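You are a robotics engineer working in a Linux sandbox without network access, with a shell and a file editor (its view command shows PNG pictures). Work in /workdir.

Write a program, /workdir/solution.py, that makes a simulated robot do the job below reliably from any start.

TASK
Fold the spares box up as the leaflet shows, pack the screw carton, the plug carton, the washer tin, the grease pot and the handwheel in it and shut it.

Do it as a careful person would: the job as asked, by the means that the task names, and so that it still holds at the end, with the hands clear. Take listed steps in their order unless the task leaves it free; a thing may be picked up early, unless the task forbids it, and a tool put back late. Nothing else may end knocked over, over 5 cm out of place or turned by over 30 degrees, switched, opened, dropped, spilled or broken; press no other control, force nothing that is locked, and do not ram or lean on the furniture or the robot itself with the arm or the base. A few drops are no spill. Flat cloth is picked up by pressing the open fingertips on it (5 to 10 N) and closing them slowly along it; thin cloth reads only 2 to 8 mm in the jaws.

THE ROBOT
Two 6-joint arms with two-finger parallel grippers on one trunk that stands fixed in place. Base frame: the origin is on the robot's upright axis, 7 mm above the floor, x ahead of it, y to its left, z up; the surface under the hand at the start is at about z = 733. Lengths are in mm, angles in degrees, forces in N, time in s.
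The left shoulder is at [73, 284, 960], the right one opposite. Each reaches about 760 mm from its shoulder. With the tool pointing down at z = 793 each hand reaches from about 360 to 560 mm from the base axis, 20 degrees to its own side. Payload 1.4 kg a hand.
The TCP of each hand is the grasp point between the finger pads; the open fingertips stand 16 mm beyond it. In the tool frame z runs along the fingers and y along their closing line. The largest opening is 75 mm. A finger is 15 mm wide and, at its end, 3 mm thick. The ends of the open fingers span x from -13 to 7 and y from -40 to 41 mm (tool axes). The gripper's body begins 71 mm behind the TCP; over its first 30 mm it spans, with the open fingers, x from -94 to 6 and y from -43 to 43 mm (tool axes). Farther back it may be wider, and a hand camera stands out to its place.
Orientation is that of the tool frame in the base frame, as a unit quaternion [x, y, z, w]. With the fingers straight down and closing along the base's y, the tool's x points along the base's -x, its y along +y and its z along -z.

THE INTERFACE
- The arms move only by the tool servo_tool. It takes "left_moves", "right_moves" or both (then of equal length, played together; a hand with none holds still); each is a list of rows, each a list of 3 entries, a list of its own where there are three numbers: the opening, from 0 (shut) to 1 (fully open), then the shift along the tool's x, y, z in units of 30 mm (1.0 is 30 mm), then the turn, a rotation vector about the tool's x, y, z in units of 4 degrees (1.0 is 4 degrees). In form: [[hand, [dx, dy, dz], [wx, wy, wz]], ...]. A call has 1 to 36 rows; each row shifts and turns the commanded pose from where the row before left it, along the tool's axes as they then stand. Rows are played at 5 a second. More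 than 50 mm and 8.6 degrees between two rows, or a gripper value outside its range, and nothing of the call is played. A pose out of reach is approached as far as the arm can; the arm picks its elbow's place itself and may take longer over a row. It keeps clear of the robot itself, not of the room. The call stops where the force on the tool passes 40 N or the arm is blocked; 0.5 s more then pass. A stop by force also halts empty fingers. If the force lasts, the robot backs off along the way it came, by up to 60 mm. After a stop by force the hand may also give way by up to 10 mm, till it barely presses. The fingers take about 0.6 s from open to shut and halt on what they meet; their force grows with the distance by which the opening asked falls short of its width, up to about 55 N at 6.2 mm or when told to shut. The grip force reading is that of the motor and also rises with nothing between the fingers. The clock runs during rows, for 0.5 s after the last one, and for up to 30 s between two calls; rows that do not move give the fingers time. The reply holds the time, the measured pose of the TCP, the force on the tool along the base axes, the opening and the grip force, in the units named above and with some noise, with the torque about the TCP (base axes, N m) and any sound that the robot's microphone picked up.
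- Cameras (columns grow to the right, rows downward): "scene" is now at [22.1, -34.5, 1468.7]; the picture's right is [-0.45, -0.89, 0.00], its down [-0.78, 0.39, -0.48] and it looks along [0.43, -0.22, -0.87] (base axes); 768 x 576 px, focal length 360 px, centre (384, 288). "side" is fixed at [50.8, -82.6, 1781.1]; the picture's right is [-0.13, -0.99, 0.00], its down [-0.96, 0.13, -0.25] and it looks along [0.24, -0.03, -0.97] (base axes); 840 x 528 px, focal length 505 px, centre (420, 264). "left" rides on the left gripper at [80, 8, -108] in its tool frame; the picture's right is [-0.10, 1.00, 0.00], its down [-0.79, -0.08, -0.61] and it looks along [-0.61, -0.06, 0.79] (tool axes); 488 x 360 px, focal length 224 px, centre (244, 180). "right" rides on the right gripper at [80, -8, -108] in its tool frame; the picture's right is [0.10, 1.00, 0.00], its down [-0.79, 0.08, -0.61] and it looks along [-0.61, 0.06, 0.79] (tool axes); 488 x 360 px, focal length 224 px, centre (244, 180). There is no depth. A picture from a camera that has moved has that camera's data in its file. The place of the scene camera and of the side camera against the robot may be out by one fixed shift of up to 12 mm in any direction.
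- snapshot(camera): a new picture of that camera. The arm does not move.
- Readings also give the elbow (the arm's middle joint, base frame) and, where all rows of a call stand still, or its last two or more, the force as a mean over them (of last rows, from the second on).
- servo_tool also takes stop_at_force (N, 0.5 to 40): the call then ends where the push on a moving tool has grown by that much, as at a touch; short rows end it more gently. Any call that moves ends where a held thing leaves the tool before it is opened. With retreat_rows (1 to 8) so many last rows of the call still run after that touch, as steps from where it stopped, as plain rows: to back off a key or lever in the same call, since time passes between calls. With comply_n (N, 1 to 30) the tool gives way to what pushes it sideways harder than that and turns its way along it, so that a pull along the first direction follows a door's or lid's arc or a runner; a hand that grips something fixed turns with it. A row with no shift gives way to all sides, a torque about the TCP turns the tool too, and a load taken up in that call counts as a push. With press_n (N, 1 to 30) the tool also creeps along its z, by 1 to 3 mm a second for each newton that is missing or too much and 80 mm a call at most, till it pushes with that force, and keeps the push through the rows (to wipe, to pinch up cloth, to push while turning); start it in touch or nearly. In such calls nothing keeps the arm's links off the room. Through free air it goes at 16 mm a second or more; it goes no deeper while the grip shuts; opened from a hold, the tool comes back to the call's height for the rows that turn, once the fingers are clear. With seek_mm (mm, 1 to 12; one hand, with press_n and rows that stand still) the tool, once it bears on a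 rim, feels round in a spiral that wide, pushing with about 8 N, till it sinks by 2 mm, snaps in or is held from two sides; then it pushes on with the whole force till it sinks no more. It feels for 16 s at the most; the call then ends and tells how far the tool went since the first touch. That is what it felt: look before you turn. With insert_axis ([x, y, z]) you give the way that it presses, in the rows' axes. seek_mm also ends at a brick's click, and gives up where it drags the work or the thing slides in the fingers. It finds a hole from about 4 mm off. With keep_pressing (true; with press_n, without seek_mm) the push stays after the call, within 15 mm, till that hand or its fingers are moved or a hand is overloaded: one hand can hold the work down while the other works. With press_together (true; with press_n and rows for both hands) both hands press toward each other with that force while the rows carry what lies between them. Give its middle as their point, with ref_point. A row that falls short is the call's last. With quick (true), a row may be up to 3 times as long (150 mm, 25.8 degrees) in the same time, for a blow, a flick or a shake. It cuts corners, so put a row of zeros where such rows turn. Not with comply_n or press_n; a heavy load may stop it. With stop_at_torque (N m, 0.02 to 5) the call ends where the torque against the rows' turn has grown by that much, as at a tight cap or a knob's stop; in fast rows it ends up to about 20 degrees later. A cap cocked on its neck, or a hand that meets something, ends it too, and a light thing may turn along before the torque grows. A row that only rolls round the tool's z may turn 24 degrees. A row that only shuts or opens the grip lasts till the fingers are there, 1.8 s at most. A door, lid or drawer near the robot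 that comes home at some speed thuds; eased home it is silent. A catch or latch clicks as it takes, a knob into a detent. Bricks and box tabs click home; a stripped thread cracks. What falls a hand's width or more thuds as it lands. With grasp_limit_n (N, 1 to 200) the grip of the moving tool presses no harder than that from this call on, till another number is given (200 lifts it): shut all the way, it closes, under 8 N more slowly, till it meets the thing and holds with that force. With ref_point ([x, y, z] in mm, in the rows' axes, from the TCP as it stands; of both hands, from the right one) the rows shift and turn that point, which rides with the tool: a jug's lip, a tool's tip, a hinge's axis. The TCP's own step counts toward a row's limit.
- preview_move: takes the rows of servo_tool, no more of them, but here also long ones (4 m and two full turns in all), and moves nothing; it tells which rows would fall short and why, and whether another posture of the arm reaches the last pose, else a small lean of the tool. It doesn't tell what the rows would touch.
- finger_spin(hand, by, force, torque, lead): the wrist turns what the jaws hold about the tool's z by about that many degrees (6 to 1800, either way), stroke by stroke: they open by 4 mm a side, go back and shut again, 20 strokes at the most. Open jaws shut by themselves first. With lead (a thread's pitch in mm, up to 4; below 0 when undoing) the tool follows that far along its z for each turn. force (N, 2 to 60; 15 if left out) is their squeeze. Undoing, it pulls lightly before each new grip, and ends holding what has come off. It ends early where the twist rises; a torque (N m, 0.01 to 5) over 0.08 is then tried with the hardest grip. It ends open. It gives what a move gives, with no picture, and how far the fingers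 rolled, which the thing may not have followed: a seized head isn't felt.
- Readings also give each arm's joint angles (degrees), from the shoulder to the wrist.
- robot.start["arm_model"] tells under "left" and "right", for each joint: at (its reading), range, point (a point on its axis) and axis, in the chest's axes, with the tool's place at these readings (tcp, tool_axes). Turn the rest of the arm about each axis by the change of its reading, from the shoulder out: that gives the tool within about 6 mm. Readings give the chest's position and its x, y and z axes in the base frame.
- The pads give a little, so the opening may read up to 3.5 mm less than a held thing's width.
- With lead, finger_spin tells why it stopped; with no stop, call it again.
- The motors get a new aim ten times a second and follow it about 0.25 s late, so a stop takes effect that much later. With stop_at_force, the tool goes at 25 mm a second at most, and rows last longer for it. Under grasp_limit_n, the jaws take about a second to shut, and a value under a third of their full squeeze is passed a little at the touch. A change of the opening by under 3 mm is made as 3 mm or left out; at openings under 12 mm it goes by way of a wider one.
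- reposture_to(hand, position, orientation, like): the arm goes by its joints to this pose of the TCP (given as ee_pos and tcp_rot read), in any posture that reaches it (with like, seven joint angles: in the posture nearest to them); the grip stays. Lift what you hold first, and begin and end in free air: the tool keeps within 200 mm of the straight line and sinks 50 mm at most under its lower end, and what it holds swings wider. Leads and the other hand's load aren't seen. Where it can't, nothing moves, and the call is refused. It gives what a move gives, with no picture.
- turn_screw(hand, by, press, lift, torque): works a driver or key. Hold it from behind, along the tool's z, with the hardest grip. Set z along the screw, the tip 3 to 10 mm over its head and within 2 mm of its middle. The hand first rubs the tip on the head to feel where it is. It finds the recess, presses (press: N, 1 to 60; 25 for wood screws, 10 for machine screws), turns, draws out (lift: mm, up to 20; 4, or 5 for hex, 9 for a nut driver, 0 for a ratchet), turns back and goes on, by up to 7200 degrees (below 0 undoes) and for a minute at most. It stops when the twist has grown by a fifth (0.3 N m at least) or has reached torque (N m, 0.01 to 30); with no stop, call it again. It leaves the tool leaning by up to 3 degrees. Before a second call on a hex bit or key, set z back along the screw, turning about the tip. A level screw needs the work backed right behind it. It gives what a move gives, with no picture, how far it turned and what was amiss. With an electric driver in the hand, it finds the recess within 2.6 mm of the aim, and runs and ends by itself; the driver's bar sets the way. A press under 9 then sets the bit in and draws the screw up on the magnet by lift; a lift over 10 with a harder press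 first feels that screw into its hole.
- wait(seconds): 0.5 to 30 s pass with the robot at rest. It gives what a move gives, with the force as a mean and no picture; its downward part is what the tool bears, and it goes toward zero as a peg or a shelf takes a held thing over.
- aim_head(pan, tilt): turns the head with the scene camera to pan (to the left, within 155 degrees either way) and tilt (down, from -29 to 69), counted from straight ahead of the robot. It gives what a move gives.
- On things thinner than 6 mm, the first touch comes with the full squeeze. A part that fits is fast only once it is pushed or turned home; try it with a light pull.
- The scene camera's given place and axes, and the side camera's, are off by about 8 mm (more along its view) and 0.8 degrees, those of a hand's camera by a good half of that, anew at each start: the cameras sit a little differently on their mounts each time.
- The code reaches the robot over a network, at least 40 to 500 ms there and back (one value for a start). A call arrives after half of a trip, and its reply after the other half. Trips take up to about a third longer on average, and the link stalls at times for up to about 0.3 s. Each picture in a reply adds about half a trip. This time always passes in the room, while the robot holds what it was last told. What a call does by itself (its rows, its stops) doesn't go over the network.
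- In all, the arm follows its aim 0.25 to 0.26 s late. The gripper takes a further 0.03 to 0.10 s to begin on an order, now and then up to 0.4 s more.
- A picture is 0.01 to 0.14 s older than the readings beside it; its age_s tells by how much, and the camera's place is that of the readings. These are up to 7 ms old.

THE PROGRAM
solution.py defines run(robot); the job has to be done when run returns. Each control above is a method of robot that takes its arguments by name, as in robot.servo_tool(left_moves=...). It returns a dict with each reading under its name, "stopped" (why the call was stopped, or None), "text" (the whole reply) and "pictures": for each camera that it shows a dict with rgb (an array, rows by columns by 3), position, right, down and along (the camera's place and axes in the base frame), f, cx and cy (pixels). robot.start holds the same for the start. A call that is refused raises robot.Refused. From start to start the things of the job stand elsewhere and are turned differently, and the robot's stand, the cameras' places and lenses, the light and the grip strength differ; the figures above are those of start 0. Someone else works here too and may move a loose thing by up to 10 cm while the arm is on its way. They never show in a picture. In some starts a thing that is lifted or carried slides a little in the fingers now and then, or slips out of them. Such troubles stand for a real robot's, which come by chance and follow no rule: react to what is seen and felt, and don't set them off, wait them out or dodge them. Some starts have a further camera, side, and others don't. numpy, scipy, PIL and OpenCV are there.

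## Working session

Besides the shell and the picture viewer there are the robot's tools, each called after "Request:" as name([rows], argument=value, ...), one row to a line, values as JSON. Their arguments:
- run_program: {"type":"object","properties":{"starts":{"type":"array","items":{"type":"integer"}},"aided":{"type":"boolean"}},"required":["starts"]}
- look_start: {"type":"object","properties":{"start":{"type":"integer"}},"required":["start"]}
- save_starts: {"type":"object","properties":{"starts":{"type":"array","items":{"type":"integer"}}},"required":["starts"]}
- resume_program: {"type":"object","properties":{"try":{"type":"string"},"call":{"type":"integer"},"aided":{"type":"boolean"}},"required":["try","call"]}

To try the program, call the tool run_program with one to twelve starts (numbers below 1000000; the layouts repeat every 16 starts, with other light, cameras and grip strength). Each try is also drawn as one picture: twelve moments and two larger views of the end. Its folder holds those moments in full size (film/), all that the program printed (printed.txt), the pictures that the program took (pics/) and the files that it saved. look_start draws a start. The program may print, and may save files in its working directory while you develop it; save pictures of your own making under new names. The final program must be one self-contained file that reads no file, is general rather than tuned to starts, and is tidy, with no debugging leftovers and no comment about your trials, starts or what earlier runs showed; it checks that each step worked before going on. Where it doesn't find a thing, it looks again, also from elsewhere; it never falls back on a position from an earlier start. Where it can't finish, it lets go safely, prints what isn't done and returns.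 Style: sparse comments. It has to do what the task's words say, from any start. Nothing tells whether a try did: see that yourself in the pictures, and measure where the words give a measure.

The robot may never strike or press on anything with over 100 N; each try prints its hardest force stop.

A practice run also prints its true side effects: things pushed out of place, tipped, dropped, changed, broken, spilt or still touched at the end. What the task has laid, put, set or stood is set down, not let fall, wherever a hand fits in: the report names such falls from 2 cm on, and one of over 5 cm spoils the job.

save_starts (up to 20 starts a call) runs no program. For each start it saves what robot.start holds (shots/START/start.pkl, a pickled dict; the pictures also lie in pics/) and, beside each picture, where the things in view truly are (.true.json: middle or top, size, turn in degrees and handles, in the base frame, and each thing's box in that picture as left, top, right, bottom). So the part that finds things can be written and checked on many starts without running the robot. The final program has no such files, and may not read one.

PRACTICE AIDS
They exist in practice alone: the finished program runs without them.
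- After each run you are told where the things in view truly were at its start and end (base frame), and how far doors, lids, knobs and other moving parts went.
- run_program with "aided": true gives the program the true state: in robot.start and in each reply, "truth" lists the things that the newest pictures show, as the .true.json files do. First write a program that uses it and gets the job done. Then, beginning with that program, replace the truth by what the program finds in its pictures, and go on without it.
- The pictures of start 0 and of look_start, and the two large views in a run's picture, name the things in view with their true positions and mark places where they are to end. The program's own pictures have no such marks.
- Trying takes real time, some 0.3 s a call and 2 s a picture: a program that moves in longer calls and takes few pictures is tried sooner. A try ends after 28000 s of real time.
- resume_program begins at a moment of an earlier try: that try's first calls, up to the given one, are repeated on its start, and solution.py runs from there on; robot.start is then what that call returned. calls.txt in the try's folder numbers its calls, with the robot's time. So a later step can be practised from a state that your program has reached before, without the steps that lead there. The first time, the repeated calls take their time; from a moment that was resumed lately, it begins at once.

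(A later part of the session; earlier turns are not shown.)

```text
truly, at the start (base frame, mm): spares box middle [340.0, 200.0, 737.0], turned 67.0 degrees; screw carton middle [456.0, -81.0, 747.0], turned 53.0 degrees; spares box inside top [338.0, 200.0, 739.0], turned 67.0 degrees; plug carton middle [572.0, -178.0, 747.0], turned 119.0 degrees; washer tin middle [692.0, -66.0, 746.0], turned -22.0 degrees; grease pot middle [578.0, -76.0, 748.0], turned 117.0 degrees; handwheel middle [598.0, 23.0, 748.0], turned 178.0 degrees; spares box front wall middle [446.0, 154.0, 737.0], turned to -0.0 degrees (shut 90.0, open 0.0); spares box left side middle [290.0, 84.0, 737.0], turned to 0.0 degrees (shut 90.0, open 0.0); spares box wall top middle [472.0, 143.0, 737.0], turned to -0.0 degrees (shut 90.0, open 0.0); spares box back wall middle [233.0, 246.0, 737.0], turned to -0.0 degrees (shut 90.0, open 0.0); spares box right side middle [390.0, 316.0, 737.0], turned to 0.0 degrees (shut 90.0, open 0.0); spares box left front ear middle [397.0, 38.0, 737.0], turned to -0.0 degrees (shut 90.0, open 0.0); spares box inner wall middle [497.0, 132.0, 737.0], turned to -0.0 degrees (shut 90.0, open 0.0); spares box right front ear middle [497.0, 269.0, 737.0], turned to -0.0 degrees (shut 90.0, open 0.0); spares box left back ear middle [183.0, 130.0, 737.0], turned to 0.0 degrees (shut 90.0, open 0.0)
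truly, at the end (base frame, mm): spares box middle [520.0, -72.0, 737.0], turned 33.0 degrees; screw carton middle [566.0, -70.0, 750.0], turned 3.0 degrees; spares box inside top [519.0, -71.0, 739.0], turned 33.0 degrees; plug carton middle [495.0, -120.0, 750.0], turned -150.0 degrees; washer tin middle [487.0, -25.0, 749.0], turned -49.0 degrees; grease pot middle [540.0, -8.0, 751.0], turned 148.0 degrees; handwheel middle [448.0, -72.0, 751.0], turned 57.0 degrees; leaflet middle [484.0, 420.0, 883.0], turned -51.0 degrees; spares box left side middle [435.0, -127.0, 762.0], turned to 91.0 degrees (shut 90.0, open 0.0); spares box left front ear middle [508.0, -186.0, 762.0], turned to 89.6 degrees (shut 90.0, open 0.0); spares box left back ear middle [410.0, -38.0, 761.0], turned to 89.5 degrees (shut 90.0, open 0.0); door middle [128.0, -693.0, 995.0], turned to 0.0 degrees (shut 0.0, open 100.0); spares box wall top middle [568.0, -147.0, 787.0], turned to 79.6 degrees (shut 90.0, open 0.0); spares box lid middle [516.0, -66.0, 783.0], turned to 94.6 degrees (shut 90.0, open 0.0); spares box inner wall middle [566.0, -143.0, 764.0], turned to 99.4 degrees (shut 90.0, open 0.0); spares box front wall middle [570.0, -149.0, 762.0], turned to 89.5 degrees (shut 90.0, open 0.0)
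truly, parts that move: spares box front wall turns from 90 (shut) to 0 (open) degrees: -0 at the start, -5.7 to 90.5 on the way, 89.5 at the end; spares box left side turns from 90 (shut) to 0 (open) degrees: 0 at the start, 0 to 149.9 on the way, 91 at the end; spares box wall top turns from 90 (shut) to 0 (open) degrees: -0 at the start, -0.2 to 98.4 on the way, 79.6 at the end; spares box back wall turns from 90 (shut) to 0 (open) degrees: -0 at the start, -0 to 90.5 on the way, 87.6 at the end; spares box right side turns from 90 (shut) to 0 (open) degrees: 0 at the start, 0 to 148.5 on the way, 90.1 at the end; spares box left front ear turns from 90 (shut) to 0 (open) degrees: -0 at the start, -38.8 to 157 on the way, 89.6 at the end; spares box inner wall turns from 90 (shut) to 0 (open) degrees: -0 at the start, -0 to 109 on the way, 99.4 at the end; spares box right front ear turns from 90 (shut) to 0 (open) degrees: -0 at the start, -34.9 to 157.5 on the way, 89.6 at the end
The right front ear is not folded yet: the finger slipped off the card
The left lid wing is not folded yet: the finger slipped off the card
The box is folded, packed and shut.

start 84: the program ran to its end; ended at 2497 s after 1028 calls; force stops 0; side effects: none; picture: runs/161_start84/film.png
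truly, at the start (base frame, mm): spares box middle [348.0, 118.0, 740.0], turned 50.0 degrees; screw carton middle [652.0, 102.0, 750.0], turned -172.0 degrees; spares box inside top [347.0, 119.0, 742.0], turned 50.0 degrees; plug carton middle [598.0, -76.0, 750.0], turned 152.0 degrees; washer tin middle [713.0, -5.0, 749.0], turned -101.0 degrees; grease pot middle [684.0, -107.0, 751.0], turned -165.0 degrees; handwheel middle [598.0, -183.0, 751.0], turned -127.0 degrees; spares box right side middle [429.0, 215.0, 740.0], turned to 0.0 degrees (shut 90.0, open 0.0); spares box back wall middle [259.0, 192.0, 740.0], turned to -0.0 degrees (shut 90.0, open 0.0); spares box right back ear middle [340.0, 289.0, 740.0], turned to 0.0 degrees (shut 90.0, open 0.0); leaflet middle [493.0, 372.0, 886.0], turned -41.0 degrees; spares box left front ear middle [358.0, -54.0, 740.0], turned to -0.0 degrees (shut 90.0, open 0.0); spares box front wall middle [437.0, 44.0, 740.0], turned to -0.0 degrees (shut 90.0, open 0.0); spares box right front ear middle [519.0, 140.0, 740.0], turned to -0.0 degrees (shut 90.0, open 0.0); spares box lid middle [173.0, 263.0, 740.0], turned to 0.0 degrees (shut 90.0, open 0.0); spares box right lid wing middle [245.0, 355.0, 740.0], turned to 0.0 degrees (shut 90.0, open 0.0)
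truly, at the end (base frame, mm): spares box middle [551.0, -33.0, 740.0], turned 39.0 degrees; screw carton middle [540.0, -73.0, 753.0], turned -139.0 degrees; spares box inside top [550.0, -31.0, 742.0], turned 39.0 degrees; plug carton middle [599.0, -25.0, 753.0], turned 100.0 degrees; washer tin middle [479.0, -41.0, 752.0], turned -93.0 degrees; grease pot middle [569.0, 35.0, 754.0], turned -153.0 degrees; handwheel middle [517.0, 16.0, 754.0], turned -59.0 degrees; leaflet middle [493.0, 372.0, 886.0], turned -41.0 degrees; spares box left side middle [472.0, -96.0, 765.0], turned to 89.6 degrees (shut 90.0, open 0.0); spares box left lid wing middle [474.0, -88.0, 767.0], turned to 94.8 degrees (shut 90.0, open 0.0); spares box left front ear middle [549.0, -147.0, 765.0], turned to 89.6 degrees (shut 90.0, open 0.0); spares box left back ear middle [438.0, -9.0, 765.0], turned to 89.5 degrees (shut 90.0, open 0.0); spares box back wall middle [493.0, 40.0, 765.0], turned to 87.6 degrees (shut 90.0, open 0.0); spares box right back ear middle [554.0, 83.0, 764.0], turned to 89.5 degrees (shut 90.0, open 0.0); spares box lid middle [547.0, -27.0, 786.0], turned to 94.6 degrees (shut 90.0, open 0.0); spares box wall top middle [606.0, -102.0, 790.0], turned to 79.7 degrees (shut 90.0, open 0.0)
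truly, parts that move: spares box right side turns from 90 (shut) to 0 (open) degrees: 0 at the start, 0 to 159.5 on the way, 90.2 at the end; spares box back wall turns from 90 (shut) to 0 (open) degrees: -0 at the start, -0.2 to 90.5 on the way, 87.6 at the end; spares box right back ear turns from 90 (shut) to 0 (open) degrees: 0 at the start, -72.9 to 156.7 on the way, 89.5 at the end; spares box left front ear turns from 90 (shut) to 0 (open) degrees: -0 at the start, -28.2 to 154.4 on the way, 89.6 at the end; spares box front wall turns from 90 (shut) to 0 (open) degrees: -0 at the start, -2.9 to 90.6 on the way, 89.5 at the end; spares box right front ear turns from 90 (shut) to 0 (open) degrees: -0 at the start, -72.9 to 155.2 on the way, 89.6 at the end; spares box lid turns from 90 (shut) to 0 (open) degrees: 0 at the start, 0 to 94.6 on the way, 94.6 at the end; spares box right lid wing turns from 90 (shut) to 0 (open) degrees: 0 at the start, 0 to 164.3 on the way, 87.9 at the end
The box is folded, packed and shut.

start 85: the program ran to its end; ended at 2231 s after 1095 calls; force stops 0; side effects: none; picture: runs/161_start85/film.png
truly, at the start (base frame, mm): spares box middle [350.0, 201.0, 734.0], turned 80.0 degrees; screw carton middle [690.0, -38.0, 744.0], turned 133.0 degrees; spares box inside top [348.0, 201.0, 736.0], turned 80.0 degrees; plug carton middle [627.0, -151.0, 744.0], turned -113.0 degrees; washer tin middle [636.0, 151.0, 743.0], turned 66.0 degrees; grease pot middle [564.0, -89.0, 745.0], turned 107.0 degrees; handwheel middle [475.0, -52.0, 745.0], turned 88.0 degrees; spares box back wall middle [236.0, 221.0, 734.0], turned to -0.0 degrees (shut 90.0, open 0.0); spares box right side middle [372.0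, 325.0, 734.0], turned to 0.0 degrees (shut 90.0, open 0.0); spares box right back ear middle [258.0, 345.0, 734.0], turned to 0.0 degrees (shut 90.0, open 0.0); spares box front wall middle [464.0, 181.0, 734.0], turned to -0.0 degrees (shut 90.0, open 0.0); leaflet middle [520.0, 396.0, 880.0], turned -45.0 degrees; spares box left side middle [328.0, 77.0, 734.0], turned to 0.0 degrees (shut 90.0, open 0.0); spares box left back ear middle [214.0, 97.0, 734.0], turned to 0.0 degrees (shut 90.0, open 0.0); spares box wall top middle [492.0, 176.0, 734.0], turned to -0.0 degrees (shut 90.0, open 0.0); spares box right front ear middle [488.0, 304.0, 734.0], turned to -0.0 degrees (shut 90.0, open 0.0)
truly, at the end (base frame, mm): spares box middle [508.0, -82.0, 734.0], turned 52.0 degrees; screw carton middle [565.0, -70.0, 747.0], turned 167.0 degrees; spares box inside top [506.0, -81.0, 736.0], turned 52.0 degrees; plug carton middle [513.0, -133.0, 747.0], turned -128.0 degrees; washer tin middle [443.0, -103.0, 746.0], turned -62.0 degrees; grease pot middle [516.0, -19.0, 748.0], turned -141.0 degrees; handwheel middle [462.0, -44.0, 748.0], turned 123.0 degrees; leaflet middle [520.0, 396.0, 880.0], turned -45.0 degrees; spares box left side middle [445.0, -162.0, 759.0], turned to 89.6 degrees (shut 90.0, open 0.0); spares box left lid wing middle [444.0, -156.0, 761.0], turned to 91.0 degrees (shut 90.0, open 0.0); spares box left back ear middle [392.0, -86.0, 759.0], turned to 89.8 degrees (shut 90.0, open 0.0); spares box left front ear middle [532.0, -194.0, 759.0], turned to 89.6 degrees (shut 90.0, open 0.0); spares box lid middle [502.0, -78.0, 780.0], turned to 94.6 degrees (shut 90.0, open 0.0); spares box back wall middle [435.0, -25.0, 759.0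], turned to 87.6 degrees (shut 90.0, open 0.0); spares box wall top middle [577.0, -137.0, 784.0], turned to 79.5 degrees (shut 90.0, open 0.0); spares box right back ear middle [484.0, 30.0, 759.0], turned to 89.5 degrees (shut 90.0, open 0.0)
truly, parts that move: spares box back wall turns from 90 (shut) to 0 (open) degrees: -0 at the start, -0.3 to 90.5 on the way, 87.6 at the end; spares box right side turns from 90 (shut) to 0 (open) degrees: 0 at the start, 0 to 155.7 on the way, 90.2 at the end; spares box right back ear turns from 90 (shut) to 0 (open) degrees: 0 at the start, -61.5 to 158.7 on the way, 89.5 at the end; spares box front wall turns from 90 (shut) to 0 (open) degrees: -0 at the start, -1.8 to 90.6 on the way, 89.5 at the end; spares box left side turns from 90 (shut) to 0 (open) degrees: 0 at the start, 0 to 159.4 on the way, 89.6 at the end; spares box left back ear turns from 90 (shut) to 0 (open) degrees: 0 at the start, -70.9 to 161.8 on the way, 89.8 at the end; spares box wall top turns from 90 (shut) to 0 (open) degrees: -0 at the start, -0.2 to 98.4 on the way, 79.5 at the end; spares box right front ear turns from 90 (shut) to 0 (open) degrees: -0 at the start, -55.4 to 143.8 on the way, 89.6 at the end
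The inner wall is not folded yet: the finger slipped off the card
The box is folded, packed and shut.

start 86: the program did not end by itself; ended at 1591 s after 745 calls; force stops 0; side effects: spares left side is still touched; picture: runs/161_start86/film.png
truly, at the start (base frame, mm): spares box middle [335.0, 76.0, 738.0], turned 51.0 degrees; screw carton middle [470.0, -177.0, 747.0], turned 123.0 degrees; spares box inside top [333.0, 77.0, 739.0], turned 51.0 degrees; plug carton middle [526.0, -247.0, 747.0], turned 160.0 degrees; washer tin middle [609.0, -49.0, 746.0], turned 41.0 degrees; grease pot middle [671.0, -262.0, 748.0], turned 34.0 degrees; handwheel middle [718.0, -99.0, 748.0], turned 64.0 degrees; spares box left side middle [255.0, -22.0, 738.0], turned to 0.0 degrees (shut 90.0, open 0.0); spares box left back ear middle [165.0, 51.0, 738.0], turned to 0.0 degrees (shut 90.0, open 0.0); spares box back wall middle [245.0, 149.0, 738.0], turned to -0.0 degrees (shut 90.0, open 0.0); spares box left front ear middle [346.0, -96.0, 738.0], turned to -0.0 degrees (shut 90.0, open 0.0); spares box front wall middle [425.0, 2.0, 738.0], turned to -0.0 degrees (shut 90.0, open 0.0); spares box wall top middle [447.0, -15.0, 738.0], turned to -0.0 degrees (shut 90.0, open 0.0); spares box right side middle [414.0, 174.0, 738.0], turned to 0.0 degrees (shut 90.0, open 0.0); spares box inner wall middle [468.0, -33.0, 738.0], turned to 0.0 degrees (shut 90.0, open 0.0); spares box right back ear middle [325.0, 246.0, 738.0], turned to 0.0 degrees (shut 90.0, open 0.0)
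truly, at the end (base frame, mm): spares box middle [453.0, -103.0, 738.0], turned 36.0 degrees; screw carton middle [434.0, -153.0, 750.0], turned -145.0 degrees; spares box inside top [452.0, -102.0, 739.0], turned 36.0 degrees; plug carton middle [505.0, -106.0, 750.0], turned -174.0 degrees; washer tin middle [413.0, -58.0, 749.0], turned 128.0 degrees; grease pot middle [475.0, -42.0, 751.0], turned 100.0 degrees; handwheel middle [381.0, -103.0, 751.0], turned 93.0 degrees; spares box left side middle [371.0, -163.0, 762.0], turned to 90.1 degrees (shut 90.0, open 0.0); spares box left front ear middle [446.0, -217.0, 762.0], turned to 89.6 degrees (shut 90.0, open 0.0); spares box left back ear middle [341.0, -75.0, 762.0], turned to 88.6 degrees (shut 90.0, open 0.0); spares box inner wall middle [503.0, -172.0, 764.0], turned to 98.9 degrees (shut 90.0, open 0.0); spares box wall top middle [505.0, -175.0, 787.0], turned to 80.2 degrees (shut 90.0, open 0.0); spares box front wall middle [507.0, -177.0, 762.0], turned to 89.5 degrees (shut 90.0, open 0.0); spares box back wall middle [385.0, -9.0, 738.0], turned to -0.0 degrees (shut 90.0, open 0.0); spares box right front ear middle [563.0, -132.0, 762.0], turned to 89.6 degrees (shut 90.0, open 0.0); spares box right back ear middle [460.0, 12.0, 762.0], turned to 88.9 degrees (shut 90.0, open 0.0)
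truly, parts that move: spares box left side turns from 90 (shut) to 0 (open) degrees: 0 at the start, 0 to 150.4 on the way, 90.1 at the end; spares box left back ear turns from 90 (shut) to 0 (open) degrees: 0 at the start, -43.2 to 156.7 on the way, 88.6 at the end; spares box back wall turns from 90 (shut) to 0 (open) degrees: -0 at the start, -0.2 to 0.2 on the way, -0 at the end; spares box left front ear turns from 90 (shut) to 0 (open) degrees: -0 at the start, -39.5 to 160.2 on the way, 89.6 at the end; spares box front wall turns from 90 (shut) to 0 (open) degrees: -0 at the start, -5.8 to 90.5 on the way, 89.5 at the end; spares box wall top turns from 90 (shut) to 0 (open) degrees: -0 at the start, -0.2 to 98.4 on the way, 80.2 at the end; spares box right side turns from 90 (shut) to 0 (open) degrees: 0 at the start, 0 to 148.7 on the way, 90.4 at the end; spares box inner wall turns from 90 (shut) to 0 (open) degrees: 0 at the start, 0 to 109.1 on the way, 98.9 at the end

start 87: the program ran to its end; ended at 2802 s after 1251 calls; force stops 0; side effects: none; picture: runs/161_start87/film.png
truly, at the start (base frame, mm): spares box middle [331.0, 212.0, 733.0], turned 42.0 degrees; screw carton middle [481.0, -110.0, 742.0], turned 104.0 degrees; spares box inside top [330.0, 214.0, 734.0], turned 42.0 degrees; plug carton middle [554.0, -15.0, 742.0], turned 109.0 degrees; washer tin middle [599.0, 65.0, 741.0], turned 40.0 degrees; grease pot middle [653.0, -22.0, 743.0], turned -37.0 degrees; handwheel middle [611.0, -132.0, 743.0], turned 81.0 degrees; spares box back wall middle [253.0, 298.0, 733.0], turned to -0.0 degrees (shut 90.0, open 0.0); leaflet middle [433.0, 435.0, 878.0], turned -44.0 degrees; spares box right side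 middle [425.0, 297.0, 733.0], turned to 0.0 degrees (shut 90.0, open 0.0); spares box front wall middle [410.0, 126.0, 733.0], turned to -0.0 degrees (shut 90.0, open 0.0); spares box left side middle [238.0, 127.0, 733.0], turned to 0.0 degrees (shut 90.0, open 0.0); spares box wall top middle [429.0, 106.0, 733.0], turned to -0.0 degrees (shut 90.0, open 0.0); spares box right back ear middle [346.0, 383.0, 733.0], turned to 0.0 degrees (shut 90.0, open 0.0); spares box left back ear middle [160.0, 213.0, 733.0], turned to 0.0 degrees (shut 90.0, open 0.0); spares box right front ear middle [504.0, 211.0, 733.0], turned to -0.0 degrees (shut 90.0, open 0.0)
truly, at the end (base frame, mm): spares box middle [468.0, -47.0, 733.0], turned 45.0 degrees; screw carton middle [454.0, -93.0, 745.0], turned 74.0 degrees; spares box inside top [467.0, -46.0, 734.0], turned 45.0 degrees; plug carton middle [519.0, -37.0, 745.0], turned -166.0 degrees; washer tin middle [428.0, -3.0, 744.0], turned 24.0 degrees; grease pot middle [481.0, 24.0, 746.0], turned 8.0 degrees; handwheel middle [402.0, -61.0, 746.0], turned 96.0 degrees; leaflet middle [433.0, 435.0, 878.0], turned -44.0 degrees; spares box left side middle [396.0, -118.0, 757.0], turned to 89.6 degrees (shut 90.0, open 0.0); spares box left lid wing middle [396.0, -112.0, 759.0], turned to 91.2 degrees (shut 90.0, open 0.0); spares box left front ear middle [479.0, -161.0, 757.0], turned to 89.6 degrees (shut 90.0, open 0.0); spares box left back ear middle [354.0, -36.0, 757.0], turned to 89.7 degrees (shut 90.0, open 0.0); spares box right back ear middle [459.0, 68.0, 757.0], turned to 89.4 degrees (shut 90.0, open 0.0); spares box back wall middle [403.0, 19.0, 757.0], turned to 87.6 degrees (shut 90.0, open 0.0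); spares box wall top middle [531.0, -110.0, 782.0], turned to 79.9 degrees (shut 90.0, open 0.0); spares box lid middle [463.0, -42.0, 778.0], turned to 94.6 degrees (shut 90.0, open 0.0)
truly, parts that move: spares box back wall turns from 90 (shut) to 0 (open) degrees: -0 at the start, -0.2 to 90.5 on the way, 87.6 at the end; spares box right side turns from 90 (shut) to 0 (open) degrees: 0 at the start, 0 to 148.9 on the way, 89.9 at the end; spares box front wall turns from 90 (shut) to 0 (open) degrees: -0 at the start, -2.4 to 90.6 on the way, 89.5 at the end; spares box left side turns from 90 (shut) to 0 (open) degrees: 0 at the start, 0 to 151.3 on the way, 89.6 at the end; spares box wall top turns from 90 (shut) to 0 (open) degrees: -0 at the start, -0.2 to 98.4 on the way, 79.9 at the end; spares box right back ear turns from 90 (shut) to 0 (open) degrees: 0 at the start, -37.4 to 157.1 on the way, 89.4 at the end; spares box left back ear turns from 90 (shut) to 0 (open) degrees: 0 at the start, -46.2 to 157.6 on the way, 89.7 at the end; spares box right front ear turns from 90 (shut) to 0 (open) degrees: -0 at the start, -32 to 158.7 on the way, 89.6 at the end
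The left side is not folded yet: the finger slipped off the card
The right side is not folded yet: the finger slipped off the card
The left back ear is not folded yet: the plug carton could not be moved
The left lid wing is not folded yet: the finger slipped off the card
The left lid wing is not folded yet: the finger slipped off the card
The box is folded, packed and shut.

start 88: the program ran to its end; ended at 3006 s after 1223 calls; force stops 0; side effects: none; picture: runs/161_start88/film.png
truly, at the start (base frame, mm): spares box middle [303.0, 183.0, 743.0], turned 49.0 degrees; screw carton middle [479.0, -46.0, 752.0], turned 11.0 degrees; spares box inside top [301.0, 184.0, 744.0], turned 49.0 degrees; plug carton middle [620.0, -161.0, 752.0], turned -17.0 degrees; washer tin middle [543.0, 37.0, 751.0], turned -72.0 degrees; grease pot middle [349.0, -31.0, 753.0], turned 43.0 degrees; handwheel middle [610.0, -17.0, 753.0], turned -154.0 degrees; spares box left front ear middle [309.0, 10.0, 743.0], turned to -0.0 degrees (shut 90.0, open 0.0); spares box left side middle [220.0, 87.0, 743.0], turned to 0.0 degrees (shut 90.0, open 0.0); spares box front wall middle [391.0, 107.0, 743.0], turned to -0.0 degrees (shut 90.0, open 0.0); spares box back wall middle [215.0, 258.0, 743.0], turned to -0.0 degrees (shut 90.0, open 0.0); leaflet middle [402.0, 391.0, 889.0], turned -39.0 degrees; spares box wall top middle [412.0, 88.0, 743.0], turned to -0.0 degrees (shut 90.0, open 0.0); spares box right side middle [385.0, 278.0, 743.0], turned to 0.0 degrees (shut 90.0, open 0.0); spares box inner wall middle [433.0, 71.0, 743.0], turned to 0.0 degrees (shut 90.0, open 0.0); spares box right front ear middle [474.0, 201.0, 743.0], turned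 to -0.0 degrees (shut 90.0, open 0.0)
truly, at the end (base frame, mm): spares box middle [485.0, -101.0, 743.0], turned 33.0 degrees; screw carton middle [531.0, -103.0, 755.0], turned 5.0 degrees; plug carton middle [459.0, -140.0, 755.0], turned 123.0 degrees; washer tin middle [449.0, -46.0, 754.0], turned 102.0 degrees; grease pot middle [512.0, -33.0, 757.0], turned -21.0 degrees; handwheel middle [419.0, -90.0, 756.0], turned -56.0 degrees; leaflet middle [402.0, 392.0, 889.0], turned -39.0 degrees; spares box left side middle [400.0, -156.0, 768.0], turned to 89.6 degrees (shut 90.0, open 0.0); spares box left lid wing middle [402.0, -150.0, 769.0], turned to 91.4 degrees (shut 90.0, open 0.0); spares box left front ear middle [473.0, -214.0, 768.0], turned to 89.6 degrees (shut 90.0, open 0.0); spares box wall top middle [534.0, -175.0, 793.0], turned to 80.3 degrees (shut 90.0, open 0.0); spares box lid middle [482.0, -95.0, 789.0], turned to 94.6 degrees (shut 90.0, open 0.0); spares box inner wall middle [531.0, -172.0, 769.0], turned to 98.8 degrees (shut 90.0, open 0.0); spares box front wall middle [535.0, -178.0, 768.0], turned to 89.5 degrees (shut 90.0, open 0.0); spares box back wall middle [435.0, -23.0, 768.0], turned to 87.6 degrees (shut 90.0, open 0.0); spares box right back ear middle [499.0, 14.0, 767.0], turned to 89.4 degrees (shut 90.0, open 0.0)
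truly, parts that move: spares box left front ear turns from 90 (shut) to 0 (open) degrees: -0 at the start, -40.8 to 157.8 on the way, 89.6 at the end; spares box left side turns from 90 (shut) to 0 (open) degrees: 0 at the start, 0 to 150.5 on the way, 89.6 at the end; spares box front wall turns from 90 (shut) to 0 (open) degrees: -0 at the start, -4.4 to 90.6 on the way, 89.5 at the end; spares box back wall turns from 90 (shut) to 0 (open) degrees: -0 at the start, -0.3 to 90.5 on the way, 87.6 at the end; spares box wall top turns from 90 (shut) to 0 (open) degrees: -0 at the start, -0.2 to 98.3 on the way, 80.3 at the end; spares box right side turns from 90 (shut) to 0 (open) degrees: 0 at the start, 0 to 159.6 on the way, 90 at the end; spares box inner wall turns from 90 (shut) to 0 (open) degrees: 0 at the start, 0 to 109.6 on the way, 98.8 at the end; spares box right front ear turns from 90 (shut) to 0 (open) degrees: -0 at the start, -73.8 to 156.7 on the way, 89.6 at the end
The left side is not folded yet: the finger slipped off the card
The left side is not folded yet: an arm fell short
The right front ear is not folded yet: the finger slipped off the card
The box is folded, packed and shut.

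start 89: the program ran to its end; ended at 2566 s after 1178 calls; force stops 1, the hardest at 40 N; side effects: none; picture: runs/161_start89/film.png
truly, at the start (base frame, mm): spares box middle [314.0, 112.0, 751.0], turned 56.0 degrees; screw carton middle [476.0, -77.0, 760.0], turned -45.0 degrees; spares box inside top [313.0, 113.0, 752.0], turned 56.0 degrees; plug carton middle [588.0, 38.0, 760.0], turned 115.0 degrees; washer tin middle [436.0, -188.0, 759.0], turned -20.0 degrees; grease pot middle [583.0, -168.0, 761.0], turned 114.0 degrees; handwheel middle [724.0, -54.0, 761.0], turned -165.0 degrees; spares box left front ear middle [340.0, -58.0, 751.0], turned to -0.0 degrees (shut 90.0, open 0.0); spares box back wall middle [218.0, 178.0, 751.0], turned to -0.0 degrees (shut 90.0, open 0.0); spares box right side middle [385.0, 216.0, 751.0], turned to 0.0 degrees (shut 90.0, open 0.0); leaflet middle [423.0, 349.0, 896.0], turned -44.0 degrees; spares box front wall middle [410.0, 46.0, 751.0], turned to -0.0 degrees (shut 90.0, open 0.0); spares box right back ear middle [290.0, 281.0, 751.0], turned to 0.0 degrees (shut 90.0, open 0.0); spares box left side middle [243.0, 8.0, 751.0], turned to 0.0 degrees (shut 90.0, open 0.0); spares box left back ear middle [147.0, 73.0, 751.0], turned to 0.0 degrees (shut 90.0, open 0.0); spares box wall top middle [433.0, 31.0, 751.0], turned to -0.0 degrees (shut 90.0, open 0.0)
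truly, at the end (base frame, mm): spares box middle [465.0, -87.0, 751.0], turned 48.0 degrees; screw carton middle [509.0, -83.0, 763.0], turned -163.0 degrees; spares box inside top [463.0, -86.0, 752.0], turned 48.0 degrees; plug carton middle [450.0, -141.0, 763.0], turned 47.0 degrees; washer tin middle [423.0, -55.0, 762.0], turned -33.0 degrees; grease pot middle [471.0, -22.0, 764.0], turned -140.0 degrees; handwheel middle [398.0, -97.0, 764.0], turned -146.0 degrees; leaflet middle [423.0, 349.0, 896.0], turned -44.0 degrees; spares box left side middle [396.0, -162.0, 775.0], turned to 89.6 degrees (shut 90.0, open 0.0); spares box left lid wing middle [397.0, -155.0, 777.0], turned to 94.3 degrees (shut 90.0, open 0.0); spares box left back ear middle [349.0, -82.0, 775.0], turned to 89.5 degrees (shut 90.0, open 0.0); spares box left front ear middle [481.0, -200.0, 775.0], turned to 89.6 degrees (shut 90.0, open 0.0); spares box lid middle [459.0, -82.0, 796.0], turned to 94.6 degrees (shut 90.0, open 0.0); spares box wall top middle [530.0, -147.0, 800.0], turned to 79.8 degrees (shut 90.0, open 0.0); spares box back wall middle [396.0, -25.0, 775.0], turned to 87.6 degrees (shut 90.0, open 0.0); spares box inner wall middle [527.0, -144.0, 777.0], turned to 99.3 degrees (shut 90.0, open 0.0)
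truly, parts that move: spares box left front ear turns from 90 (shut) to 0 (open) degrees: -0 at the start, -41 to 159.7 on the way, 89.6 at the end; spares box back wall turns from 90 (shut) to 0 (open) degrees: -0 at the start, -0.6 to 90.5 on the way, 87.6 at the end; spares box right side turns from 90 (shut) to 0 (open) degrees: 0 at the start, 0 to 154.6 on the way, 90 at the end; spares box front wall turns from 90 (shut) to 0 (open) degrees: -0 at the start, -1.8 to 90.6 on the way, 89.5 at the end; spares box right back ear turns from 90 (shut) to 0 (open) degrees: 0 at the start, -54.9 to 160.2 on the way, 89.4 at the end; spares box left side turns from 90 (shut) to 0 (open) degrees: 0 at the start, 0 to 150.7 on the way, 89.6 at the end; spares box left back ear turns from 90 (shut) to 0 (open) degrees: 0 at the start, -44.6 to 159.8 on the way, 89.5 at the end; spares box wall top turns from 90 (shut) to 0 (open) degrees: -0 at the start, -0.2 to 98.5 on the way, 79.8 at the end
The left side is not folded yet: an arm has met something
The lid flap is not folded yet: the finger slipped off the card
The box is folded, packed and shut.

start 91: the program ran to its end; ended at 2246 s after 1056 calls; force stops 0; side effects: none; picture: runs/161_start91/film.png
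truly, at the start (base frame, mm): spares box middle [342.0, 38.0, 741.0], turned 48.0 degrees; screw carton middle [701.0, -262.0, 750.0], turned 152.0 degrees; spares box inside top [341.0, 39.0, 742.0], turned 48.0 degrees; plug carton middle [606.0, -92.0, 750.0], turned 147.0 degrees; washer tin middle [629.0, -209.0, 749.0], turned 35.0 degrees; grease pot middle [529.0, -179.0, 751.0], turned -19.0 degrees; handwheel middle [480.0, -241.0, 751.0], turned 17.0 degrees; spares box back wall middle [256.0, 116.0, 741.0], turned to -0.0 degrees (shut 90.0, open 0.0); spares box left front ear middle [345.0, -135.0, 741.0], turned to -0.0 degrees (shut 90.0, open 0.0); spares box left side middle [258.0, -56.0, 741.0], turned to 0.0 degrees (shut 90.0, open 0.0); spares box left back ear middle [172.0, 22.0, 741.0], turned to 0.0 degrees (shut 90.0, open 0.0); spares box front wall middle [428.0, -40.0, 741.0], turned to -0.0 degrees (shut 90.0, open 0.0); spares box right side middle [427.0, 131.0, 741.0], turned to 0.0 degrees (shut 90.0, open 0.0); spares box right back ear middle [341.0, 209.0, 741.0], turned to 0.0 degrees (shut 90.0, open 0.0); spares box lid middle [173.0, 190.0, 741.0], turned to 0.0 degrees (shut 90.0, open 0.0); spares box left lid wing middle [93.0, 106.0, 741.0], turned to 0.0 degrees (shut 90.0, open 0.0)
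truly, at the end (base frame, mm): spares box middle [421.0, -69.0, 741.0], turned 22.0 degrees; screw carton middle [385.0, -113.0, 753.0], turned 173.0 degrees; spares box inside top [420.0, -67.0, 742.0], turned 22.0 degrees; plug carton middle [472.0, -80.0, 753.0], turned 55.0 degrees; washer tin middle [459.0, -17.0, 752.0], turned 117.0 degrees; grease pot middle [354.0, -57.0, 754.0], turned 54.0 degrees; handwheel middle [393.0, -19.0, 754.0], turned 40.0 degrees; leaflet middle [485.0, 258.0, 886.0], turned -45.0 degrees; spares box left front ear middle [387.0, -178.0, 765.0], turned to 89.6 degrees (shut 90.0, open 0.0); spares box left side middle [327.0, -108.0, 765.0], turned to 89.5 degrees (shut 90.0, open 0.0); spares box left lid wing middle [330.0, -102.0, 767.0], turned to 91.8 degrees (shut 90.0, open 0.0); spares box wall top middle [454.0, -151.0, 790.0], turned to 80.4 degrees (shut 90.0, open 0.0); spares box front wall middle [456.0, -154.0, 765.0], turned to 89.5 degrees (shut 90.0, open 0.0); spares box inner wall middle [453.0, -147.0, 767.0], turned to 98.6 degrees (shut 90.0, open 0.0); spares box lid flap middle [451.0, -143.0, 763.0], turned to 86.2 degrees (shut 90.0, open 0.0); spares box lid middle [418.0, -63.0, 786.0], turned to 93.7 degrees (shut 90.0, open 0.0)
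truly, parts that move: spares box back wall turns from 90 (shut) to 0 (open) degrees: -0 at the start, -0.1 to 90.5 on the way, 88.5 at the end; spares box left front ear turns from 90 (shut) to 0 (open) degrees: -0 at the start, -37.3 to 155 on the way, 89.6 at the end; spares box left side turns from 90 (shut) to 0 (open) degrees: 0 at the start, 0 to 149.3 on the way, 89.5 at the end; spares box left back ear turns from 90 (shut) to 0 (open) degrees: 0 at the start, -37.3 to 158.9 on the way, 89.5 at the end; spares box front wall turns from 90 (shut) to 0 (open) degrees: -0 at the start, -2.2 to 90.6 on the way, 89.5 at the end; spares box right side turns from 90 (shut) to 0 (open) degrees: 0 at the start, 0 to 149.3 on the way, 90 at the end; spares box right back ear turns from 90 (shut) to 0 (open) degrees: 0 at the start, -36.5 to 157.6 on the way, 89.5 at the end; spares box lid turns from 90 (shut) to 0 (open) degrees: 0 at the start, -0.1 to 93.7 on the way, 93.7 at the end
The box is folded, packed and shut.

start 92: the program ran to its end; ended at 2227 s after 1026 calls; force stops 0; side effects: none; picture: runs/161_start92/film.png
truly, at the start (base frame, mm): spares box middle [340.0, 34.0, 742.0], turned 44.0 degrees; screw carton middle [490.0, -228.0, 751.0], turned -105.0 degrees; spares box inside top [339.0, 35.0, 743.0], turned 44.0 degrees; plug carton middle [673.0, -34.0, 751.0], turned -43.0 degrees; washer tin middle [559.0, -162.0, 750.0], turned 178.0 degrees; grease pot middle [594.0, -225.0, 752.0], turned -139.0 degrees; handwheel middle [603.0, 69.0, 752.0], turned 52.0 degrees; spares box left front ear middle [332.0, -138.0, 742.0], turned to -0.0 degrees (shut 90.0, open 0.0); spares box back wall middle [259.0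, 117.0, 742.0], turned to -0.0 degrees (shut 90.0, open 0.0); spares box right back ear middle [349.0, 205.0, 742.0], turned to 0.0 degrees (shut 90.0, open 0.0); leaflet middle [459.0, 287.0, 887.0], turned -51.0 degrees; spares box right side middle [430.0, 122.0, 742.0], turned to 0.0 degrees (shut 90.0, open 0.0); spares box left back ear middle [169.0, 29.0, 742.0], turned to 0.0 degrees (shut 90.0, open 0.0); spares box lid middle [181.0, 196.0, 742.0], turned to 0.0 degrees (shut 90.0, open 0.0); spares box inner wall middle [460.0, -89.0, 742.0], turned to 0.0 degrees (shut 90.0, open 0.0); spares box left side middle [250.0, -54.0, 742.0], turned to 0.0 degrees (shut 90.0, open 0.0)
truly, at the end (base frame, mm): spares box middle [371.0, 68.0, 742.0], turned 157.0 degrees; screw carton middle [350.0, 111.0, 754.0], turned -54.0 degrees; spares box inside top [370.0, 66.0, 743.0], turned 157.0 degrees; plug carton middle [425.0, 70.0, 754.0], turned -168.0 degrees; washer tin middle [348.0, 11.0, 753.0], turned 91.0 degrees; grease pot middle [307.0, 59.0, 755.0], turned 16.0 degrees; handwheel middle [402.0, 2.0, 755.0], turned 86.0 degrees; leaflet middle [459.0, 287.0, 887.0], turned -51.0 degrees; spares box right front ear middle [339.0, 178.0, 766.0], turned to 89.6 degrees (shut 90.0, open 0.0); spares box wall top middle [405.0, 149.0, 791.0], turned to 79.6 degrees (shut 90.0, open 0.0); spares box right side middle [277.0, 108.0, 766.0], turned to 89.6 degrees (shut 90.0, open 0.0); spares box right lid wing middle [283.0, 100.0, 768.0], turned to 100.2 degrees (shut 90.0, open 0.0); spares box front wall middle [407.0, 152.0, 766.0], turned to 89.5 degrees (shut 90.0, open 0.0); spares box inner wall middle [404.0, 146.0, 768.0], turned to 99.4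 degrees (shut 90.0, open 0.0); spares box lid flap middle [402.0, 142.0, 764.0], turned to 85.2 degrees (shut 90.0, open 0.0); spares box lid middle [368.0, 61.0, 787.0], turned to 94.6 degrees (shut 90.0, open 0.0)
truly, parts that move: spares box left front ear turns from 90 (shut) to 0 (open) degrees: -0 at the start, -60.1 to 158.8 on the way, 89.6 at the end; spares box back wall turns from 90 (shut) to 0 (open) degrees: -0 at the start, -0.1 to 90.5 on the way, 87.6 at the end; spares box right back ear turns from 90 (shut) to 0 (open) degrees: 0 at the start, -78.2 to 158.2 on the way, 89.4 at the end; spares box right side turns from 90 (shut) to 0 (open) degrees: 0 at the start, 0 to 160.9 on the way, 89.6 at the end; spares box left back ear turns from 90 (shut) to 0 (open) degrees: 0 at the start, -63.1 to 157.7 on the way, 89.5 at the end; spares box lid turns from 90 (shut) to 0 (open) degrees: 0 at the start, -0.2 to 94.6 on the way, 94.6 at the end; spares box inner wall turns from 90 (shut) to 0 (open) degrees: 0 at the start, 0 to 108.2 on the way, 99.4 at the end; spares box left side turns from 90 (shut) to 0 (open) degrees: 0 at the start, 0 to 156.3 on the way, 90.6 at the end
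The box is folded, packed and shut.
```

```bash
cd /workdir/runs/161_start86; ls -la; cat printed.txt; tail -12 calls.txt | cut -c1-300; ls -la --time-style=full-iso pics | tail -5; ls -la --time-style=full-iso pics | head -5; for s in 80 81 82 83 84 85 86 87 88 89 91 92; do ls -ld --time-style=full-iso ../161_start$s/film.png; done
```

```text
total 1388
drwxr-xr-x   4 agent agent    4096 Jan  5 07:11 .
drwxr-xr-x 260 agent agent   12288 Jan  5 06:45 ..
-rw-r--r--   1 agent agent   16012 Jan  1  1970 calls.txt
drwxr-xr-x   2 agent agent    4096 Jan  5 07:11 film
-rw-r--r--   1 agent agent 1258539 Jan  1  1970 film.png
drwxr-xr-x   2 agent agent   12288 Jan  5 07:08 pics
-rw-r--r--   1 agent agent       0 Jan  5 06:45 printed.txt
-rw-r--r--   1 agent agent  107926 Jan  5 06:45 solution.py
734 1539.2 s snapshot
735 1542.3 s servo_tool
736 1543.5 s wait
737 1543.6 s snapshot
738 1545.7 s wait
739 1545.8 s snapshot
740 1579.2 s servo_tool
741 1580.4 s wait
742 1580.6 s snapshot
743 1581.9 s wait
744 1582.1 s snapshot
745 1591.2 s servo_tool
-rw-r--r-- 1 agent agent 726551 1970-01-01 00:00:00.000000000 +0000 779_scene.png
-rw-r--r-- 1 agent agent    193 1970-01-01 00:00:00.000000000 +0000 782_scene.json
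-rw-r--r-- 1 agent agent 728173 1970-01-01 00:00:00.000000000 +0000 782_scene.png
-rw-r--r-- 1 agent agent    192 1970-01-01 00:00:00.000000000 +0000 784_right.json
-rw-r--r-- 1 agent agent 263902 1970-01-01 00:00:00.000000000 +0000 784_right.png
total 71480
drwxr-xr-x 2 agent agent  12288 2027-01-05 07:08:38.376642272 +0000 .
drwxr-xr-x 4 agent agent   4096 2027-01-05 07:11:23.224140770 +0000 ..
-rw-r--r-- 1 agent agent    196 1970-01-01 00:00:00.000000000 +0000 000_left.json
-rw-r--r-- 1 agent agent 267912 1970-01-01 00:00:00.000000000 +0000 000_left.png
-rw-r--r-- 1 agent agent 1170956 1970-01-01 00:00:00.000000000 +0000 ../161_start80/film.png
-rw-r--r-- 1 agent agent 1194252 1970-01-01 00:00:00.000000000 +0000 ../161_start81/film.png
-rw-r--r-- 1 agent agent 1051594 1970-01-01 00:00:00.000000000 +0000 ../161_start82/film.png
-rw-r--r-- 1 agent agent 1226846 1970-01-01 00:00:00.000000000 +0000 ../161_start83/film.png
-rw-r--r-- 1 agent agent 1260782 1970-01-01 00:00:00.000000000 +0000 ../161_start84/film.png
-rw-r--r-- 1 agent agent 1212633 1970-01-01 00:00:00.000000000 +0000 ../161_start85/film.png
-rw-r--r-- 1 agent agent 1258539 1970-01-01 00:00:00.000000000 +0000 ../161_start86/film.png
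-rw-r--r-- 1 agent agent 1245810 1970-01-01 00:00:00.000000000 +0000 ../161_start87/film.png
-rw-r--r-- 1 agent agent 1211490 1970-01-01 00:00:00.000000000 +0000 ../161_start88/film.png
-rw-r--r-- 1 agent agent 1181903 1970-01-01 00:00:00.000000000 +0000 ../161_start89/film.png
-rw-r--r-- 1 agent agent 1171720 1970-01-01 00:00:00.000000000 +0000 ../161_start91/film.png
-rw-r--r-- 1 agent agent 1249215 1970-01-01 00:00:00.000000000 +0000 ../161_start92/film.png
```

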